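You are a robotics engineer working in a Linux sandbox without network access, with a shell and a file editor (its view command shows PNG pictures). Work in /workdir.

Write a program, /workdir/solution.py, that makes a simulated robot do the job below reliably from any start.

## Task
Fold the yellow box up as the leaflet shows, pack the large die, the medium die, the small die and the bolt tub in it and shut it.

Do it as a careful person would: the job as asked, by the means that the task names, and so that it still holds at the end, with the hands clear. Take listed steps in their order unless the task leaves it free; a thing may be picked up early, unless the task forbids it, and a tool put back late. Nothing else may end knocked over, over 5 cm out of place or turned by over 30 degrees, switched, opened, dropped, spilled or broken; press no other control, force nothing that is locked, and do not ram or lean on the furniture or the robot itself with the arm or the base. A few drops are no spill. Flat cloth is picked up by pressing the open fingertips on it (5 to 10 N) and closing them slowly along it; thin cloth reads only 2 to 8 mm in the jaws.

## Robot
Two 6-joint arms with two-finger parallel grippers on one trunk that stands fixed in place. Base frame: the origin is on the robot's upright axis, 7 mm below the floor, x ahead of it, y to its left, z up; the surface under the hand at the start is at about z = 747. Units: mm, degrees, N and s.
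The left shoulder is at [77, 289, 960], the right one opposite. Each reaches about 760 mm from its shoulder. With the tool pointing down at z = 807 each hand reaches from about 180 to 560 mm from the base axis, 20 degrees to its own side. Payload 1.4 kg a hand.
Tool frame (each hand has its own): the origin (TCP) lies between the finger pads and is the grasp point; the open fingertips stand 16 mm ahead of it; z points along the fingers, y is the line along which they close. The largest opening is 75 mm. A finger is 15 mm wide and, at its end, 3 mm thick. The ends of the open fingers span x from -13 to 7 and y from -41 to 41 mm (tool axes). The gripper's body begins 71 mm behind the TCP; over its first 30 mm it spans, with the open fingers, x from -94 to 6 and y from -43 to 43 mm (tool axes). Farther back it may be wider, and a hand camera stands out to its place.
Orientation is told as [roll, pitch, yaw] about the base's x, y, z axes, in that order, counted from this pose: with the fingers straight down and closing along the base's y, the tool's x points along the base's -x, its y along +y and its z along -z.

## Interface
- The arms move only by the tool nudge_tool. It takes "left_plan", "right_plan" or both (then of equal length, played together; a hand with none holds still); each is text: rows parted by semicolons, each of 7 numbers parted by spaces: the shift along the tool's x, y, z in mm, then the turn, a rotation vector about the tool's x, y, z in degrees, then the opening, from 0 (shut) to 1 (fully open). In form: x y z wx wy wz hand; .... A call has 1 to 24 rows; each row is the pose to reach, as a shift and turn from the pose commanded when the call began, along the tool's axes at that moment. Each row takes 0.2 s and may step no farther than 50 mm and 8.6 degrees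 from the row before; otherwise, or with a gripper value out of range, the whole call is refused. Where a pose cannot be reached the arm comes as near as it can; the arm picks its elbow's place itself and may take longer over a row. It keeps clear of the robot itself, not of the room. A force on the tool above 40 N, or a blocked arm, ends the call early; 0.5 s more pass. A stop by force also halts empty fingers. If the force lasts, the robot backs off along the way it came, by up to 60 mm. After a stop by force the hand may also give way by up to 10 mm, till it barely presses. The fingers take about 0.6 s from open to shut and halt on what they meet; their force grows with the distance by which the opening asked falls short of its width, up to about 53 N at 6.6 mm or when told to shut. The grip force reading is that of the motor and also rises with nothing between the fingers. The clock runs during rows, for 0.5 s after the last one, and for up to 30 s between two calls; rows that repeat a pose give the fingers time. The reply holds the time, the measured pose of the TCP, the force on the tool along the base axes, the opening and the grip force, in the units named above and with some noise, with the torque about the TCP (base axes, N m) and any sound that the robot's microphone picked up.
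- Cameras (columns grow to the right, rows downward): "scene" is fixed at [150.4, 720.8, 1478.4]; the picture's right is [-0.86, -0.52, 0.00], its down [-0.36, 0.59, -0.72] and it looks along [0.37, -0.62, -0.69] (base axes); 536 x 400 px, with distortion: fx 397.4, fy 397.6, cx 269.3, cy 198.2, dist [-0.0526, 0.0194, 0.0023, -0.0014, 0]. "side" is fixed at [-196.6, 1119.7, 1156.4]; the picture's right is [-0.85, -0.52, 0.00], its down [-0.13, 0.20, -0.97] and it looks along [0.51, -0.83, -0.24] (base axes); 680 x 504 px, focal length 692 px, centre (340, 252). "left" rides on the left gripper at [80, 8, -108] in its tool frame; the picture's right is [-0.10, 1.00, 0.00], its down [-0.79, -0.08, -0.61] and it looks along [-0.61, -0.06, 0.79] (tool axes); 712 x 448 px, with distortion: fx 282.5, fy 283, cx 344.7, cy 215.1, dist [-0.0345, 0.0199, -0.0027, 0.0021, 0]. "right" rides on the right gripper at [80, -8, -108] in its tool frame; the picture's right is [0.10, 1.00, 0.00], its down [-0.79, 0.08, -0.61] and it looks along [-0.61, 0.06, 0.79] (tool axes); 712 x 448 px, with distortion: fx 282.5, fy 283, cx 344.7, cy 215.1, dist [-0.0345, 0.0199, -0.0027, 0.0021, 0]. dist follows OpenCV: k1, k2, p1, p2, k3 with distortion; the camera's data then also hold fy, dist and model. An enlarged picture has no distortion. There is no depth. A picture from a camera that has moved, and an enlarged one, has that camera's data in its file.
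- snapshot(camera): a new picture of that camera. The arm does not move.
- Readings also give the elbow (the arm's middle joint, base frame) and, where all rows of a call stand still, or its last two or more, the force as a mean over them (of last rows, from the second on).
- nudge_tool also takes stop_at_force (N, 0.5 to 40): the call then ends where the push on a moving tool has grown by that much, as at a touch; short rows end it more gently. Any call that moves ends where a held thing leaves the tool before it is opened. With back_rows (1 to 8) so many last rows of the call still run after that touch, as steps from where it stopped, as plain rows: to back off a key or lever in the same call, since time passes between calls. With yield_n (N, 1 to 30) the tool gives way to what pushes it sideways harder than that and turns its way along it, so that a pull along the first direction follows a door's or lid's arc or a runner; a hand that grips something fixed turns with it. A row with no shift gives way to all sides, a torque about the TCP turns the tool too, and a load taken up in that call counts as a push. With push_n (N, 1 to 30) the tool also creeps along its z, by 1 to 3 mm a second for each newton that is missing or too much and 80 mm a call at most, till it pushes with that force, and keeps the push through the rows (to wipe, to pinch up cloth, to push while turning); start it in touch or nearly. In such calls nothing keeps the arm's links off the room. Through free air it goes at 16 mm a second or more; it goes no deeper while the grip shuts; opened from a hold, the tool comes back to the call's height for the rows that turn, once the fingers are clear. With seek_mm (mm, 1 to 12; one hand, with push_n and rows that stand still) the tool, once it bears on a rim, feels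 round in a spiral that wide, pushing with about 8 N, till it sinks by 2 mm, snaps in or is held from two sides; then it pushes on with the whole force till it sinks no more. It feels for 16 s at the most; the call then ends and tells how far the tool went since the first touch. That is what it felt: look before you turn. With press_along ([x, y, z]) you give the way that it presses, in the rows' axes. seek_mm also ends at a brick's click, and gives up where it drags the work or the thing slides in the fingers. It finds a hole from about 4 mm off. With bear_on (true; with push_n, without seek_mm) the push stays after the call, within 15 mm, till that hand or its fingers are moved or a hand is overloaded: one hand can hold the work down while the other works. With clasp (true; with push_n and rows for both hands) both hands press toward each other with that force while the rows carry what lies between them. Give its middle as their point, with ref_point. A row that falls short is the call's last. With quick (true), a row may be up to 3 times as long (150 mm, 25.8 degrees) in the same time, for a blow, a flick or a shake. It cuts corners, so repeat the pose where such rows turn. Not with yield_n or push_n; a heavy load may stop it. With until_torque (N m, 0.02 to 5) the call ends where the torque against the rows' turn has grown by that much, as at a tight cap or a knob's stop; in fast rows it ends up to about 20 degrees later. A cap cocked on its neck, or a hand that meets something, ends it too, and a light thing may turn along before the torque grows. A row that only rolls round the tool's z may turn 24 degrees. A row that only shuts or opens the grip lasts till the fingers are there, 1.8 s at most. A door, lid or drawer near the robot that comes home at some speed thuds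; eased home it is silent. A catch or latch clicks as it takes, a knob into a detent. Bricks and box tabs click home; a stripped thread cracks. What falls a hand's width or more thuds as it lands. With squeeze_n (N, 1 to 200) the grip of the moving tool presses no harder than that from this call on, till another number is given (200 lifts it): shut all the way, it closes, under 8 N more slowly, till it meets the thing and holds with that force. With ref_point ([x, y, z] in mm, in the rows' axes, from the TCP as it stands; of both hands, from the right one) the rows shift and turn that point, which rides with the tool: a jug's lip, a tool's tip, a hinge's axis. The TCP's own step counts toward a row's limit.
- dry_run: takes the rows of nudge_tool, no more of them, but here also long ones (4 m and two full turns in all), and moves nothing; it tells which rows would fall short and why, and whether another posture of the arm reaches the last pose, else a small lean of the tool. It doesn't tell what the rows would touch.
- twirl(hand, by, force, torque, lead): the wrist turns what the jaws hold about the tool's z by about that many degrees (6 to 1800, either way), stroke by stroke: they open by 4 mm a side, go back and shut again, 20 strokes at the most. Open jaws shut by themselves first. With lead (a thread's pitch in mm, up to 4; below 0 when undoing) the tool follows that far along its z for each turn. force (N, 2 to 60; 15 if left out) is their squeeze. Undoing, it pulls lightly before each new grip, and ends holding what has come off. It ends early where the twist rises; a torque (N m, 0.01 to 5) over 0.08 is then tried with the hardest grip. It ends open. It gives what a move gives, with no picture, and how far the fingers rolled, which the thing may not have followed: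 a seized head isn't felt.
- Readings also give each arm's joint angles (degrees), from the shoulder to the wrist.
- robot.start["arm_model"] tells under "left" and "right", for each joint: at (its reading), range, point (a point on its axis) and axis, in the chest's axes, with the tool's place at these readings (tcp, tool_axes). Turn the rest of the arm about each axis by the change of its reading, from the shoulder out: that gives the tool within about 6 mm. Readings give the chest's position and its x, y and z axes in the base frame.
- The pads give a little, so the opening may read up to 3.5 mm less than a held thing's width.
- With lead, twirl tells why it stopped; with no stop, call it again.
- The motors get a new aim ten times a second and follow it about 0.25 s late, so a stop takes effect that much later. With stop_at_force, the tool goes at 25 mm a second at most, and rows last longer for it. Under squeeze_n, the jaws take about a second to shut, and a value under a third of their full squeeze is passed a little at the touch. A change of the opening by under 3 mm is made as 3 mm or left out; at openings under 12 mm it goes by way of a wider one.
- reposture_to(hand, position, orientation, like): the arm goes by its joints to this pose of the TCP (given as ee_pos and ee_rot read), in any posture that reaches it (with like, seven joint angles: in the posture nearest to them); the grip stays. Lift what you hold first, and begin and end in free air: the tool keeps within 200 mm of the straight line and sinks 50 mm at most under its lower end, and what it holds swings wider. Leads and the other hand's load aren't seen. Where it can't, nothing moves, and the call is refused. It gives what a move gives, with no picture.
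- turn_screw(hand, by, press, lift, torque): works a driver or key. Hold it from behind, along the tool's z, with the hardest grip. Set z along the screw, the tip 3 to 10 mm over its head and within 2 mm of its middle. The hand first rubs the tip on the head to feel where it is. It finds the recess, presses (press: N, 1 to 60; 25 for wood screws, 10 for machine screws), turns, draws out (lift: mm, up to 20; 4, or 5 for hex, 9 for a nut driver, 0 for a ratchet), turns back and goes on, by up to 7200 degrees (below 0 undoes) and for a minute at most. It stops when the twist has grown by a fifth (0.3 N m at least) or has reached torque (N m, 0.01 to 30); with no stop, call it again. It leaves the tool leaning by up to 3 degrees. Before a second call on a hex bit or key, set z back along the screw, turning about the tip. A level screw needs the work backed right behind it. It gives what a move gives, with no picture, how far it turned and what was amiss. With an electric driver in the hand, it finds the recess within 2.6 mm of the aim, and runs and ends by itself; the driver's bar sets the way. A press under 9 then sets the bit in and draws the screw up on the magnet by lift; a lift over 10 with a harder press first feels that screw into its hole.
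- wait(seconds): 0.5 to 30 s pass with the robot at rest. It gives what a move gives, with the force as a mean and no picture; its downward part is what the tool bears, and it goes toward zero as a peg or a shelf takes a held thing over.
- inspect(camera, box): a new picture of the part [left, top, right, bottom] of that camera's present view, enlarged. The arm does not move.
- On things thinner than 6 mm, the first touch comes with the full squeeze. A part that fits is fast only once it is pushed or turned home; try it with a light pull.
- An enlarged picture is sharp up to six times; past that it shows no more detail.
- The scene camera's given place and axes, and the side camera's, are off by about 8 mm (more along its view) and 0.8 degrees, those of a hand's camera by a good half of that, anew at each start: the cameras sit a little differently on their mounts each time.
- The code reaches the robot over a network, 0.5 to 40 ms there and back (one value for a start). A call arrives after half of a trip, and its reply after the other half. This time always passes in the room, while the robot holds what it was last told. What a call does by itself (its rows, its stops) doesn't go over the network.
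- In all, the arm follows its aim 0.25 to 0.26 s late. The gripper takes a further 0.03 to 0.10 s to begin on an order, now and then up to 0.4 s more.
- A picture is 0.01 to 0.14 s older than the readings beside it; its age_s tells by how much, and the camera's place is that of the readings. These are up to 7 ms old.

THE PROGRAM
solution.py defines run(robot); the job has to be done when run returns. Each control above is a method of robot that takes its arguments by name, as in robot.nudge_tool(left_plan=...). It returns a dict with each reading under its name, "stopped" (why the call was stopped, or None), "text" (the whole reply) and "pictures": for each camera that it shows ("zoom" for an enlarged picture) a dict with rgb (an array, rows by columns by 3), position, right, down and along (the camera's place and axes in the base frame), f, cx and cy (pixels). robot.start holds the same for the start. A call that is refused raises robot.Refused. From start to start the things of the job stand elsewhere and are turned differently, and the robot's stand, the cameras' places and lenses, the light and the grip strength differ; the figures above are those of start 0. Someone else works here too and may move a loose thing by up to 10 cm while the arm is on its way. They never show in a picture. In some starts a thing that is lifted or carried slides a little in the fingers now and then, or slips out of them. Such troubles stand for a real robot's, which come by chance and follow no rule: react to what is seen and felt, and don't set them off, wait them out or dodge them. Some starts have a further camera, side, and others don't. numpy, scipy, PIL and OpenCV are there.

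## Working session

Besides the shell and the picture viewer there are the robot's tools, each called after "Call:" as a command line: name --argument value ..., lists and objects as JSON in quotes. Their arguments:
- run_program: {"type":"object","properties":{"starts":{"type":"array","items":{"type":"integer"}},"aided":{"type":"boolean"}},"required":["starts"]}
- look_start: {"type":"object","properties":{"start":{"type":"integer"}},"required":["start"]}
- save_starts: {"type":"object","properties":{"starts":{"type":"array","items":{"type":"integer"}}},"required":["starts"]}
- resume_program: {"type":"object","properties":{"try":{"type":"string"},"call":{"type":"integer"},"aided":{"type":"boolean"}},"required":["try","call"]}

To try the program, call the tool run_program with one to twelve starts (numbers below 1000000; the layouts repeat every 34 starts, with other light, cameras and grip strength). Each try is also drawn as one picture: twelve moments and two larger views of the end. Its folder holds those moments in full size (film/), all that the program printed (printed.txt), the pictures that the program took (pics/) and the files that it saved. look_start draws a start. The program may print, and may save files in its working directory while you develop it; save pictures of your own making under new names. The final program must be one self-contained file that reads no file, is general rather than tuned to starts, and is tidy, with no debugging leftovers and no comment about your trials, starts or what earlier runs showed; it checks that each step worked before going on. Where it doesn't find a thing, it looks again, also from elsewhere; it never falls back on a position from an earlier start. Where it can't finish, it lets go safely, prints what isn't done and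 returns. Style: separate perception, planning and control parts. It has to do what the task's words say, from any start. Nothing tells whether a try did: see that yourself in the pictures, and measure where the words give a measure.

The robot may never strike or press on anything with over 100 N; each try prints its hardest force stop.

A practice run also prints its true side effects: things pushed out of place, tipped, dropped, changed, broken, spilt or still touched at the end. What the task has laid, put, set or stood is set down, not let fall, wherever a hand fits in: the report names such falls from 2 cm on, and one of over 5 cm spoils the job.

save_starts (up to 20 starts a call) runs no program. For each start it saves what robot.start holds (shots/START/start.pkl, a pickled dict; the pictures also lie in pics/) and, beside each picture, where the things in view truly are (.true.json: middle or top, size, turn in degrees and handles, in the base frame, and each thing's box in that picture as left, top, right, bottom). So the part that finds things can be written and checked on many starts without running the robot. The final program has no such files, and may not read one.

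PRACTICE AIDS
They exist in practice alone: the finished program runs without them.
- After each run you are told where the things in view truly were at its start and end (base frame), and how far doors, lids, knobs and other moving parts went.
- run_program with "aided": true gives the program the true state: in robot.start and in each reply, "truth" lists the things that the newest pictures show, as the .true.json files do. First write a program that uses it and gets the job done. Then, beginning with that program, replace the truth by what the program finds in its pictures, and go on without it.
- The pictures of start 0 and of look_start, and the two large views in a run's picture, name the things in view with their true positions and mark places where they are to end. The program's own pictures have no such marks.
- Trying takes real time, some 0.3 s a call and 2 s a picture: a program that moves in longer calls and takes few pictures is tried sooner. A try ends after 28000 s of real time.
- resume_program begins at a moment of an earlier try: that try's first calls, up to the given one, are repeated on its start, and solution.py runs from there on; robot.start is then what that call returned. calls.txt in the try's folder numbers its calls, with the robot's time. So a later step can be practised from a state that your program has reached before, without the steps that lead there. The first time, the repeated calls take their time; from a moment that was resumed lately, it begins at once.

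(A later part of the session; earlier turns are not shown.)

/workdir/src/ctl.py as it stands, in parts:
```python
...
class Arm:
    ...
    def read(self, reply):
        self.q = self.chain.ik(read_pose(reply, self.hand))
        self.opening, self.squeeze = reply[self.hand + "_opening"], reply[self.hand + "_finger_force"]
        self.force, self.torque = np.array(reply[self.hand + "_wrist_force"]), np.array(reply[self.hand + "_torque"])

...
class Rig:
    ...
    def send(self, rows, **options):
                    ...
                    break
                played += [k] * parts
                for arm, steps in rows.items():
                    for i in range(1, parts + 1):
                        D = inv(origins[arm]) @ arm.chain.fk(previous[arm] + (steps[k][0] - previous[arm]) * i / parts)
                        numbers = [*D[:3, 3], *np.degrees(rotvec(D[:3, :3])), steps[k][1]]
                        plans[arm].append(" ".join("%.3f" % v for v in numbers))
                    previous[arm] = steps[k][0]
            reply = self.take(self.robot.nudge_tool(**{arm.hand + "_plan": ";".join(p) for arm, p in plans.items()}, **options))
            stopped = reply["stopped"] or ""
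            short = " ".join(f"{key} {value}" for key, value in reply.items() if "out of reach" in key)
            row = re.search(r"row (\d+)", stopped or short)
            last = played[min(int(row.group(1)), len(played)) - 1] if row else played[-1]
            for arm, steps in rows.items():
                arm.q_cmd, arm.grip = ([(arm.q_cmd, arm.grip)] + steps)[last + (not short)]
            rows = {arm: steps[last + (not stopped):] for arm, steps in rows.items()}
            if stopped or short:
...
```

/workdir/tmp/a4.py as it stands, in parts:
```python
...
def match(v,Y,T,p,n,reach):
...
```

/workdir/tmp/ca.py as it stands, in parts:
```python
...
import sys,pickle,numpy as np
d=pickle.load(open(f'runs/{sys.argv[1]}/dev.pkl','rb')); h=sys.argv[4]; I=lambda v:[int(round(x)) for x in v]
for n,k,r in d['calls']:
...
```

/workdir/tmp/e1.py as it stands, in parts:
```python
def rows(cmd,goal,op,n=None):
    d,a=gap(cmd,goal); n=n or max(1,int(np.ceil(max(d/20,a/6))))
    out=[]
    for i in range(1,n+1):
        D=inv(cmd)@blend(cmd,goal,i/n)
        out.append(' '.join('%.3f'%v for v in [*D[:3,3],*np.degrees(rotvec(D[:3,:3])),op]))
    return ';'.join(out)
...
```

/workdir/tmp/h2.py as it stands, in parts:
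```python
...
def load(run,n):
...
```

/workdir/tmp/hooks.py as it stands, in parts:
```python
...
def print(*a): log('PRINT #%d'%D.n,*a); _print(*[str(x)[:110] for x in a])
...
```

```bash
cd /workdir; python tmp/lg.py 126_start35 | cut -c1-200 | grep -v "find#\|spot#" | head -70; python tmp/lg.py 126_start37 | cut -c1-200 | grep -v "find#\|spot#"; python tmp/lg.py 126_start44 | cut -c1-200; grep -h "^survey" runs/126*/dev.txt | cut -c1-130
```

```text
== 126_start35 
#58 drag l to (490,280,23)  [#65 moved 76/0]
#65 drag l to (490,280,23)  [#72 moved 69/0]
#72 near_side l: 1 1 1 1 4 23
#156 drag l to (500,240,23)  [#162 moved 29/0]
#162 near_side l: 33 69 77 80 82
#213 carry l to (475,220,20)
#228 far_side l:
   settle#233 l [2.9, 7.3, 1.8] 10
#245 far_side l: 24 33 70 79 81
  examined#308 ns=82 nfe=-5 nbe=-5 fs=81
#308 far_back_ear l: 82
   settle#332 r [5.7, 3.1, 5.2, 5.6, 5.1] 92
#344 near_back_ear l: 90
#378 carry l to (400,180,-10)
#387 near_front_ear l: 86
#404 carry l to (430,220,0)
#414 far_front_ear l: 80
  examined#440 ns=77 nfe=85 nbe=89 fs=79 ffe=79 fbe=92
#440 carry l to (400,180,-10)
#450 front r: 1,-2 44,13
#486 roll r:
   rolling#499 tip [-25.1 -76.   43.7] dev [ -5.1 -13.8   0.9] op 38.4 front=95 top=60 inner=11 ns=78 nfe=120 ffe=122 54,29
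#504 roll r:
   rolling#519 tip [-24.9 -77.1  41.5] dev [ -4.9 -15.2  -5.1] op 38.2 front=92 top=71 inner=12 ns=85 nfe=110 fs=85 ffe=110 55,37
#524 roll r:
   rolling#539 tip [-24.7 -79.6  39.8] dev [ -4.7 -16.1   2.8] op 39.1 front=91 top=56 inner=39 ns=84 nfe=100 fs=84 ffe=99 56,53
#544 roll r:
   rolling#557 tip [-26.2 -81.8   8. ] dev [ -6.2 -16.7 -18.3] op 46.8 front=89 top=95 inner=64 fs=90
   pinched#562 tip [-22.8 -69.1  21.3] dev [-2.8  0.1  1.8] op 8.9 front=90 top=72 inner=109 fs=88
   pinched#567 tip [-20.9 -69.7  16.9] dev [-0.9 -0.6 -2.7] op 8.6 front=90 top=73 inner=107 fs=88
   [572] click, click 
   pinched#572 tip [-19.2 -69.6  16.5] dev [ 0.8 -0.5 -3.1] op 8.6 front=90 top=82 inner=99 fs=89
   pinched#577 tip [-17.9 -70.   16.7] dev [ 2.1 -0.9 -2.9] op 8.6 front=90 top=85 inner=95 fs=89
#583 flap l:
   settle#589 l [5.6, 8.2, 3.0] 1
#597 flap l: 1 19
   settle#626 l [5.9, 5.9, 4.2] 35
#632 flap l: 56
#642 far_wing l: 19 32 83
   settle#685 l [7.2, 6.2, 4.7] 98
#692 near_wing l: 11 30 79 96  [#747 top=84(seen 92) nfe=90(seen 83)]
  examined#747 front=89 top=22 inner=166 flap=56 ns=87 nfe=84 nbe=92 nw=96 fs=89 ffe=85 fbe=92 fw=98 WAS top=92 inner=91
#747 lid l:  [#753 top=84(seen 22) inner=96(seen 166)]
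   lifted#758 tip [ -3.3 150.2 178.1] dev [-3.3 -1.7 -6.2] op 2.4 top=84 inner=96 back=55 lid=11 flap=31 20,-0,51 [#762 top=84(seen 22) inner=96(seen 166)]
#763 carry l to (430,140,10)  [#773 ag0.64 top=83(seen 23) inner=96(seen 167)]
#773 back l:  [#778 ag0.53 moved 11/0 top=83(seen 23) inner=96(seen 167) POSE OFF 10.9/1.1]
   pushed#781 tip [-35.3  28.8 140.3] dev [-0.3  5.3 -4.8] op 0.0 top=83 inner=96 back=91 lid=31 58,-13 [#785 moved 14/1 top=83(seen 23) inner=96(seen 167) lid=11(seen -13)] 34,16 [#794 ag0.54 moved 3
  examined#794 front=91 top=26 inner=168 back=34 lid=16 flap=56 ns=87 nfe=83 nbe=88 nw=97 fs=89 ffe=84 fbe=90 fw=97
#794 t=1645 pack -
   settle#808 r [5.0, 3.5, 6.5, 4.0, 3.8]
#812 t=1694 pack -
#812 carry l to (400,40,30)  [#826 top=83(seen 26) inner=96(seen 168)]
#826 t=1721 pack -
#848 t=1754 pack -
#865 t=1780 pack -
#882 t=1808 pack -
#905 t=1843 pack -
#911 t=1853 shut - 65 [#921 top=83(seen 25) inner=96(seen 166)]
   tucked#926 tip [  0.1 -51.9  70.7] dev [ 0.1 -1.6 -5.1] op 0.0 top=83 inner=96 back=85 lid=76 flap=96
   lowered#928 tip [ -0.6 -16.4  63.2] dev [-0.6  3.7 -3.3] op 0.0 top=83 inner=96 back=87 lid=87 flap=91
   home#931 tip [ -0.5 -21.2  46.5] dev [-0.5  5.6  0. ] op 0.0 top=83 inner=96 lid=92 flap=88 87,92 [#937 moved 5/1 top=83(seen 26) inner=96(seen 167)]
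PRINT #937 The box is folded, packed and shut.
END #939 t=1909 wall 1890
== 126_start37 
#60 far_side l: 19 29 64 79 83 [#118 fbe=-11(seen -4)]
#118 carry l to (370,100,40)  [#128 moved 4/0]
#128 near_side l:
   settle#132 l [2.0, 6.2, 5.0] 18
#145 near_side l: 30 69 81 84
  examined#192 ns=85 nfe=-10 nbe=-10 fs=82 ffe=-11 fbe=-11
#192 near_front_ear r:
   settle#204 r [6.2, 5.4, 5.7, 0.5] 88
#213 far_back_ear l: 64 88
#246 carry l to (325,80,20)
#259 far_front_ear r:
   settle#271 r [11.5, 6.5, 8.9, 7.3, 6.1] 80
#292 carry l to (385,60,40)
#302 near_back_ear l: 51 90
  examined#354 ns=77 nfe=86 nbe=91 fs=78 ffe=79 fbe=87
#354 front r:
   settle#366 r [3.5, 7.2, 3.6] 7,41
#374 front r:  [#380 top=41(seen 26) inner=-0(seen 20)] 28,46
#391 carry l to (385,0,20)
#402 roll r:
   settle#408 l [4.3, 4.9, 6.2, 1.8]
   rolling#417 tip [ -2.8 -68.5  36.2] dev [-2.8 -7.6  0.8] op 43.7 front=91 top=88 inner=12 nfe=109 fs=91 ffe=105 48,52
#423 carry l to (340,60,20)
#434 roll r:  [#440 ag0.68]
   rolling#444 tip [  9.1 -73.7   4.1] dev [-10.9 -14.7 -33.4] op 44.1 front=89 top=97 inner=61 fs=91
   [446]  stopped in row 2 (left hand): the force on the tool passed its limit a
PRINT #446 Trying again: stopped in row 2 (left hand): the force on the tool passed its limit at 40 N (the readings are from after the stop); the commanded pose is now th  [#460 top=54(seen 32) inner=
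  examined#460 front=49 top=32 inner=20 ns=83 nfe=86 nbe=90 fs=84 ffe=82 fbe=90
#468 roll r:  [#477 ag0.59 moved 11/0 inner=31(seen 19) POSE OFF 12.8/0.2]
   rolling#481 tip [-23.5 -72.2  50.9] dev [ -3.5 -13.3  12.7] op 46.4 front=51 top=85 inner=32 fs=90 ffe=87 27,82 [#486 moved 14/0]
#487 roll r:
   rolling#502 tip [-25.7 -55.5   8.3] dev [ -5.7   3.5 -20. ] op 37.2 front=87 top=85 inner=58 fs=89
   pinched#509 tip [-24.6 -69.5   8.5] dev [ -4.6  -0.4 -10. ] op 8.7 front=90 top=77 inner=103 fs=89
   [513] click, click 
   pinched#514 tip [-22.6 -70.1  10.9] dev [-2.6 -1.  -7.6] op 8.7 front=90 top=91 inner=90 fs=89
   pinched#519 tip [-22.4 -70.5  10.4] dev [-2.4 -1.3 -8.1] op 8.7 front=90 top=94 inner=86 fs=90
#526 far_wing l: 0 22 42 93
#579 carry r to (415,-40,10)
#591 near_wing l: 1 0 0 0 0
   settle#677 l [4.9, 5.9, 2.9] 0
#689 near_wing l: 23 37 83 101
#740 flap l: 1 1 1 1 1 1 1 1 1 1 1 1
PRINT #928 Not done: the flap does not fold
END #933 t=1624 wall 1660
== 126_start44 
#60 near_side l: 17 29 63 75 79 81 82
#143 far_side l: -0 -0 -0 -0 -0 -0 -0 -0 -0 -0 -0 -0
PRINT #322 Not done: the far_side does not fold
END #329 t=547 wall 525
survey #58 t=88 wall 81 14 rms [1.  0.9 0.9 0.1 0.2 0.1] ['scene'] [525.2 205.8 735.3] 23
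survey #60 t=89 wall 85 14 rms [1.  0.5 1.4 0.3 0.3 0.2] ['scene', 'side'] [301.4  67.4 729.5] 28
survey #60 t=85 wall 82 14 rms [0.7 0.9 1.1 0.2 0.2 0.1] ['scene', 'side'] [422.5  75.3 729.6] 7
survey #58 t=85 wall 78 14 rms [0.8 0.8 1.1 0.1 0.2 0.2] ['scene'] [515.4 216.5 736.8] 9
```

```bash
cd /workdir && cat > tmp/fb.py <<'EOF'
"""fb.py RUNGLOB: flat bends: way, lean steps, opening after closing, forces, result"""
import sys,glob,re,pickle,numpy as np
for d in sorted(sum((glob.glob(f'/workdir/runs/{a}*') for a in sys.argv[1:]),[])):
    L=open(d+'/dev.txt').read().splitlines(); C={c[0]:c for c in pickle.load(open(d+'/dev.pkl','rb'))['calls']}; ang={}; rows={}
    for i,l in enumerate(L):
        m=re.match(r'#(\d+) t=\S+ (\w+_side|\w+_wing|flap) (\w) (\(.*?\))',l)
        if not m: continue
        n,name,h=int(m[1]),m[2],dict(l='left',r='right')[m[3]]
        s=[re.match(r'\s+see#(\d+) \((.*?)\) \w+=(-?\d+)',x) for x in L[i+1:i+5]]; s=[x for x in s if x]
        if not s: continue
        before=ang.get(name,0); ang[name]=int(s[0][3])
        if before>4: continue
        R=[C[k][2] for k in range(n+1,int(s[0][1])) if C[k][1]=='nudge_tool']
        op=[r[h+'_opening'] for r in R]
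        rows.setdefault(f'{d[-11:]} {name} {m[3]}{m[4]}',[]).append('%.1f/%.0f>%s'%(op[-3],R[-3][h+'_finger_force'],s[0][3]))
    for k,v in rows.items(): print(k.replace(' ','',0),' '.join(v[:3]+v[3:][-3:]),len(v))
EOF
python tmp/fb.py 119 126 | sed 's/_start//;s/, /,/g'
```

```text
11910 near_side l(40,-1,10) 64.8/7>18 1
11910 far_side l(40,1,-20) 50.3/0>0 52.2/1>18 2
11910 near_wing l(200,1,0) 63.6/11>19 1
11910 far_wing l(200,1,0) 45.5/0>15 1
11910 flap l(0,1,0) 44.8/0>22 1
/1192 near_side r(-40,1,-10) 63.0/10>21 1
/1192 far_side r(-40,-1,20) 63.6/7>-1 60.0/6>-1 62.4/7>-1 63.5/6>-1 57.4/10>1 57.1/9>5 6
11926 far_side l(40,-1,0) 50.2/0>22 1
11926 near_side l(0,-1,0) 68.2/8>0 68.4/8>0 65.4/10>17 3
/1197 near_side l(0,-1,20) 67.7/8>0 67.7/9>1 69.2/8>1 64.4/10>18 4
/1197 far_side l(40,-1,-20) 50.7/0>3 50.3/0>8 2
/1197 flap l(0,1,0) 62.9/9>0 60.7/9>18 2
/1197 near_wing l(200,-1,0) 58.5/9>18 1
/1197 far_wing l(200,1,0) 44.0/0>17 1
12635 near_side l(40,1,20) 61.9/9>1 62.4/11>1 64.8/8>1 64.3/7>1 64.3/9>4 61.7/8>23 6
12635 far_side l(40,-1,-10) 53.5/0>10 1
12635 flap l(0,1,0) 61.7/7>1 61.2/8>1 58.6/10>19 3
12635 far_wing l(200,1,0) 44.6/0>19 1
12635 near_wing l(216,1,-10) 61.7/14>11 1
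12637 far_side l(0,1,0) 65.4/12>19 1
12637 near_side l(-40,-1,0) 63.8/14>18 1
12637 far_wing l(184,1,0) 63.8/9>0 1
12637 far_wing l(184,1,10) 60.8/8>22 1
12637 near_wing l(200,-1,0) 63.8/10>1 63.1/11>0 66.1/9>0 65.4/8>0 65.7/9>0 59.7/14>23 7
12637 flap l(-40,1,0) 67.3/10>1 66.9/9>1 64.2/8>1 66.5/9>1 67.3/10>1 66.5/8>1 12
12644 near_side l(40,-1,10) 64.1/8>17 1
12644 far_side l(40,1,-20) 50.3/0>-0 52.0/0>-0 52.7/0>-0 51.9/0>-0 52.5/0>-0 53.4/0>-0 12
```

```bash
cd /workdir && wc -l src/*.py && cat src/folding.py
```

```text
   209 src/bench.py
   127 src/blank.py
    57 src/calib.py
    66 src/cam.py
   202 src/ctl.py
   245 src/folding.py
    87 src/items.py
   166 src/job.py
   176 src/kin.py
   100 src/packing.py
    53 src/percept.py
   110 src/plan.py
    83 src/shape.py
    73 src/table.py
   181 src/track.py
   365 src/ways.py
  2300 total
PRESS = 24.0


def span(length, foothold, angle, lean):
    """Jaw width that holds a panel at an angle while the inner fingertip stands at the foothold inside its crease."""
    if angle <= 90 + lean:
        return foothold * cosd(lean) + length * cosd(angle - lean) + CARD / 2
    return foothold * cosd(lean) - (foothold * sind(lean) * sind(angle - 90 - lean) - CARD / 2) / cosd(angle - 90 - lean)


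def bend(bench, way, goal, most_lean=35.0):
    """Bends a panel up with one hand: one fingertip pins the card inside the crease, the other draws the rim up and over."""
    rig, arm, hinge = bench.rig, way.arm, way.hinge.on(bench.box)
    length, angle = LENGTHS[hinge.name], max(bench.box.folds[hinge.name], 0)
    rim, rise = length * cosd(angle) + CARD / 2, length * sind(angle)
    flat = rise < 4
    foothold = min(20 if flat else length + 5, JAWS - rim - 8)
    width = min(JAWS, foothold + rim + (7 if flat else 12))

    def stand(lean, width, height=CARD / 2, press=PRESS, **more):
        return hinge.step((-foothold, height), lean, width, -1, (0, -press), **more)

    def inner_share():
        force = hinge.frame[:3, :3].T @ arm.force
        return 0.5 + (hinge.frame[:3, 1] @ arm.torque * 1000 + TIP[2] * force[0]) / max(force[2], 8) / arm.opening

    lean, low = (-7, width * sind(7) - CARD / 2) if flat else (np.interp(angle, [5, 20, 60, 90], [-1, 1, 2, 15]), -1)
    bench.travel(arm, stand(lean, width, rise + 30).T, width)
    rig.go({arm: stand(lean, width, low + max(10, rise + 5), 0)}, 120)
    rig.settle(arm, tolerance=2, rounds=2)
    rig.go({arm: [stand(lean, width, low + 8, 0), stand(lean, width, low - 1, 0, speed=25),
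                  stand(lean, width, low, bearing=1 if flat else -1, speed=25)]}, 70)
    for lean in np.arange(-5, 2, 0.7) if flat else ():
        rig.go({arm: stand(lean, width, bearing=0)})
        if inner_share() > 0.4:
            break
    rig.go({arm: [stand(lean - 0.3, width - less, jaws=max(0, foothold + rim - 14), bearing=-0.3) for less in (2, 4, 6, 7, 7, 7)]},
           squeeze_n=13)
    bite, least, path = max(CARD / 2, length * sind(angle - lean) - foothold * sind(lean)), 0, []
    for lean in np.linspace(lean, most_lean, 8)[1:]:
        lifted = (bite + foothold * sind(lean)) / length
        least = max(0, span(length, foothold, min(goal, 168), lean))
        width = max(least, span(length, foothold, lean + (np.degrees(np.arcsin(lifted)) if lifted < 0.85 else 90), lean))
        path.append(stand(lean, width, jaws=max(least - 4 * (lifted < 0.7), width - 10)))
    if lifted > 0.7:
        path += [stand(lean, narrower) for narrower in np.linspace(width, least, 6)[1:]]
    rig.go({arm: path}, 60)
    reached = goal if lifted > 0.7 else lean + np.degrees(np.arcsin(lifted))
    if reached > 175 and arm.opening < least + 12:
        rig.go({arm: [stand(20, 18), stand(6, 18, bearing=0), stand(6, 18, bearing=0), stand(25, 18)]}, 70)
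        lean = 25
    easing = [stand(lean, wider, press=press, jaws=wider + 3)
              for wider, press in zip(np.linspace(arm.opening, 72, 6), np.linspace(PRESS, 0, 6))]
    rig.go({arm: easing + [stand(lean, JAWS, 20, 0), stand(0, JAWS, length + 15, 0)]}, 90, squeeze_n=200)
    bench.box = bench.box.folded({hinge.name: max(angle, springs_back_to(reached))})
    bench.observe([arm], {hinge.name: (angle - 10, 110)})


def turn_ear(bench, way, name):
    """Takes an ear by its faces and turns it in against its wall."""
    rig, arm, box = bench.rig, way.arm, bench.box
    start, side = box.folds[name], box.folds[PANELS[name][0]]
    heading = start + way.lead

    def grip(angle):
        return box.pose @ ear_grip(name, np.interp(angle, [start, start + 50], [side, 89]), angle, heading, way.flip)

    width = 30 + way.lead / 3
    bench.travel(arm, above(grip(start), 36), width)
    rig.settle(arm, tolerance=2)
    rig.go({arm: grip(start)}, 50)
    rig.go({arm: [Step(grip(heading), 4), Step(grip(heading), 0), grip(heading), grip(heading)]}, 40, squeeze_n=20)
    rest = max(heading, min(way.goal, springs_back_to(way.goal) + 16))
    rig.go({arm: [grip(angle) for angle in np.linspace(heading, way.goal, 14)[1:]]}, 100)
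    rig.go({arm: [grip(angle) for angle in np.linspace(way.goal, rest, 6)[1:]]
            + [Step(grip(rest), wider) for wider in (10, 20, 30)] + [above(grip(rest), 45)]}, 90, squeeze_n=200)
    bench.box = box.folded({name: springs_back_to(way.goal)})
    bench.observe([arm], {name: (start - 20, 115)})


def on_inner_wall(front, top, inner, along):
    """A place on the inner wall, so far from its crease, seen from the front wall's crease."""
    return WALL * ray(front) + TOP * ray(front + top) + along * ray(front + top + inner)


def raise_front(bench, way):
    """A finger pad takes the front wall up against the ears; a rim that lies flat is held by pushing hard at it."""
    rig, arm, hinge = bench.rig, way.arm, way.hinge.on(bench.box)
    rim = on_inner_wall(*(bench.box.folds[name] for name in ("front", "top", "inner")), INNER)
    flat = rim[1] < 10
    reach, start, bite = np.linalg.norm(rim), 0 if flat else np.degrees(np.arctan2(rim[1], rim[0])), CARD / 2 if flat else min(rim[1], 13)

    def at_rim(angle, off=(0, 0), push=0.0, lift=0.0):
        risen = np.interp(angle, [np.clip(start, 45, 70), 86], [0, 1])
        place = (reach - 20 * risen) * ray(angle) + off - (1 - risen) * bite * ray(76)
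        return hinge.step(place, -10 if flat else -15, 24, 1, lift * ray(angle + 90) - push * ray(angle))

    bench.travel(arm, at_rim(start, (10, 40)).T, 24)
    rig.go({arm: at_rim(start, (10, 8))}, 70)
    rig.settle(arm, tolerance=2.5, rounds=2)
    pressing = [at_rim(0, (7, 0), 0, -6), at_rim(0, push=18, lift=-6), at_rim(0, push=18, lift=-14)] if flat else []
    rig.go({arm: [at_rim(start, (10, 0))] + pressing}, 25)
    pushes = (18, 11, 7, 1) if flat else (6, 4, 1, 1)
    rig.go({arm: [at_rim(angle, push=np.interp(angle, (12, 32, 60, 86), pushes), lift=min((angle - start) / 14, 3.3))
                  for angle in np.linspace(start, 94, 10)]}, 30)
    rig.go({arm: [at_rim(84, lift=2), hinge.step((60, 90), -12, 24, 1), hinge.step((75, 115), -12, 24, 1)]}, 70)
    bench.box = bench.box.folded({"front": 44})
    bench.observe([arm], {"front": (-3, 65), "top": (-5, 80)})


def on_face(hinge, folds, along, lean, width, force=(0, 0), off=(0, 0)):
    """The waypoint with the inner fingertip on the inner wall, at these angles of the front wall's three creases."""
    return hinge.step(on_inner_wall(*folds, along) - CARD * ray(sum(folds) + 90) + off, lean, width, -1, force)


def lay_over(bench, arm, hinge, start):
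    """One fingertip pushes the front wall upright and its inner wall on over the ears.

    It presses near the crease, so that the wall's top folds first, and draws outward, so that the wall does not jam the ears."""
    along, lean = (np.interp(sum(start[1:]), [35, 55], ends) for ends in ([21, 30], [-25, -15]))
    rig, clear, width = bench.rig, 18 * ray(sum(start) - 90), along + 17
    bench.travel(arm, on_face(hinge, start, along, lean, width, off=clear + [14, 36]).T, width)
    rig.go({arm: on_face(hinge, start, along, lean, width, off=clear)}, 70)
    rig.settle(arm, tolerance=2)
    rising = zip(np.linspace(start, np.maximum(start + [0, 4, 2], (88, 30, 4)), 6), np.linspace(lean, -15, 6), np.linspace(0, 4, 6))
    rig.go({arm: [on_face(hinge, folds, along, lean, width, push * ray(sum(folds) + 90)) for folds, lean, push in rising]}, 45)
    rig.go({arm: [on_face(hinge, (90, top, max(8, start[2])), along, -15, width, force)
                  for top, force in ((48, (-3, -9)), (62, (1, -12)), (78, (2, -15)), (90, (4, -19)), (90, (4, -19))) if top > start[1] + 8]}, 35)


def lay_over_again(bench, arm, hinge, start):
    """Where the inner wall is bent over already, the outer finger stands the front wall up before the inner one presses."""
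    def behind(front, width=JAWS, push=0.0):
        return hinge.step(38 * ray(front) + CARD / 2 * ray(front - 90), -22, width, 1, push * ray(front + 90))

    rig, outside = bench.rig, hinge.hand(WALL * ray(start[0]) + [9, -10], -22, JAWS / 2)
    bench.travel(arm, above(outside, 50), JAWS)
    rig.settle(arm, tolerance=2)
    rig.go({arm: [outside] + [behind(front, push=push) for front, push in np.linspace((start[0], 0), (90, 7), 4)]}, 45)
    if hinge.place_of(arm, 1)[0][1] < WALL:
        rig.go({arm: [behind(90, 42, 7), on_face(hinge, (90, 92, 45), 33, 0, 38, (-2, -9))]}, 30)


def roll_front(bench, way):
    """Rolls the inner wall down over the ears and locks its tabs in the floor."""
    rig, arm, hinge = bench.rig, way.arm, way.hinge.on(bench.box)
    start = np.array([bench.box.folds[name] for name in ("front", "top", "inner")])
    rig.heard = ""
    (lay_over if sum(start[1:]) < 75 else lay_over_again)(bench, arm, hinge, start)
    bench.note("rolling", arm)
    if (hinge.place_of(arm, -1)[0] < (0, 32)).all():
        lock_tabs(bench, arm, hinge)
    else:
        rig.go({arm: [arm.pose, hinge.step((0, 80), -10, 50), hinge.step((40, 115), 0, 50)]}, 50)
    bench.observe([arm], {} if clicked(rig) else {"front": (0, 92), "top": (0, 185)})


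def clicked(rig):
    return rig.heard.count("click") > 1


def lock_tabs(bench, arm, hinge):
    """Pinches the double wall with the hand leaning out and rolls it upright, so that the inner pad drives the tabs home."""
    def astride(lean, width, down=0):
        return hinge.step((20 * sind(lean) - TOP / 2, 16), lean, width, force=(0, -down))

    rig = bench.rig
    rig.go({arm: astride(-10, 28)}, 30)
    for _ in range(9):
        last = clicked(rig)
        rig.go({arm: astride(-16, 28)}, 40)
        rig.set_grip({arm: 0})
        rig.go({arm: [astride(lean, 0, 10) for lean in (-8, -8, -3, -3, 3, 3)]}, 30)
        bench.note("pinched", arm)
        missed = arm.opening < 2 * CARD
        rig.go({arm: [astride(0, 0, 3), astride(0, 13, 3), astride(0, 26)]}, 40)
        if last or missed:
            break
    rig.go({arm: [astride(0, 32), above(astride(0, 32).T, 70)]}, 60)
    if not missed:
        bench.box = bench.box.folded(dict.fromkeys(carried_by("front") + ["near_side", "far_side", "near_front_ear", "far_front_ear"], 90))


def lift_lid(bench, way, goal=62.0):
    """Takes the flap by its faces and lifts the lid and the back wall off the table."""
    rig, arm, box = bench.rig, way.arm, bench.box
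    start, rest = box.folds["back"], springs_back_to(goal)
    bench.travel(arm, flap_grip(way.hinge, box, start, 60), 30)
    rig.settle(arm, tolerance=2)
    rig.go({arm: flap_grip(way.hinge, box, start)}, 50)
    rig.set_grip({arm: 0}, squeeze_n=25)
    rig.go({arm: [flap_grip(way.hinge, box, back) for back in np.linspace(start, goal, 8)[1:]]}, 80)
    bench.note("lifted", arm)
    rig.go({arm: [flap_grip(way.hinge, box, back) for back in np.linspace(goal, rest, 4)[1:]]
            + [Step(flap_grip(way.hinge, box, rest), width) for width in (10, 20, 30)] + [flap_grip(way.hinge, box, rest, 70)]},
           80, squeeze_n=200)
    bench.box = box.folded({"back": rest - 8})
    bench.observe([arm], {"back": (0, 60), "lid": (-15, 45), "flap": (20, 90)})


def on_lid(hinge, back, lid, along, lean=-40, press=0):
    """The waypoint with shut fingers on the lid's outer face, so far from its crease."""
    return hinge.step(under_lid(back, lid, along), lean, 4, -1, (0, -press), jaws=0)


def raise_back_wall(bench, way):
    """Shut fingers behind the lid push till the back wall stands. Gives their path, the lid's angle and their place on it."""
    hinge, back, lid = way.hinge.on(bench.box), bench.box.folds["back"], bench.box.folds["lid"]
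    along, give = (108, 25) if lid < 22 else (25, 4)
    touch = under_lid(back, lid, along)
    outside = np.array([max(under_lid(back, lid, LID)[0], touch[0]) + 30, touch[1] - 6])
    bench.travel(way.arm, hinge.hand(outside + [10, 50], -40), 0)
    arc = [on_lid(hinge, back + share * (92 - back), lid + share * give, along) for share in np.linspace(0, 1, 8)]
    bench.rig.go({way.arm: [hinge.hand(outside, -40)] + arc}, 60)
    return arc, lid + give, along


def push_lid_up(bench, way):
    """Creases the back wall, so that the lid stays up."""
    arc = raise_back_wall(bench, way)[0]
    bench.note("pushed", way.arm)
    bench.rig.go({way.arm: arc[:1:-1] + [way.hinge.on(bench.box).hand(under_lid(40, 0, LID + 25), -40)]}, 90)
    bench.box = bench.box.folded({"back": 45})
    bench.observe([way.arm], {"back": (10, 80), "lid": (-15, 45)})


def relocate(bench, way, target):
    """Carries the box by a wall, or draws the flat blank along under the fingertips."""
    rig, arm, start = bench.rig, way.arm, bench.box.pose
    hold, hover = way.keys
    bench.make_way(arm, np.array([start @ hold, target @ hold]))
    bench.travel(arm, start @ hover, way.opening)
    rig.settle(arm, tolerance=2)
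    rig.go({arm: start @ hold}, 60)
    stops = [blend(start, target, share) @ hold for share in np.linspace(0, 1, 5)]
    if way.grips:
        rig.set_grip({arm: 0}, squeeze_n=28)
        rig.go({arm: [above(T, 7) for T in stops]}, 70, squeeze_n=200)
        rig.settle(arm, tolerance=3)
    else:
        pull = unit(target[:3, 3] - start[:3, 3]) * 3.5
        rig.go({arm: [Step(stops[0], force=(0, 0, -8), speed=25)] + [Step(T, force=pull - [0, 0, 8]) for T in stops[1:]]}, 50)
    bench.box = bench.box.moved(target)
    rig.go({arm: [Step(stops[-1], speed=30)] + [Step(stops[-1], way.opening)] * 3 + [target @ hover]}, 80)
    bench.observe([arm], {})
```

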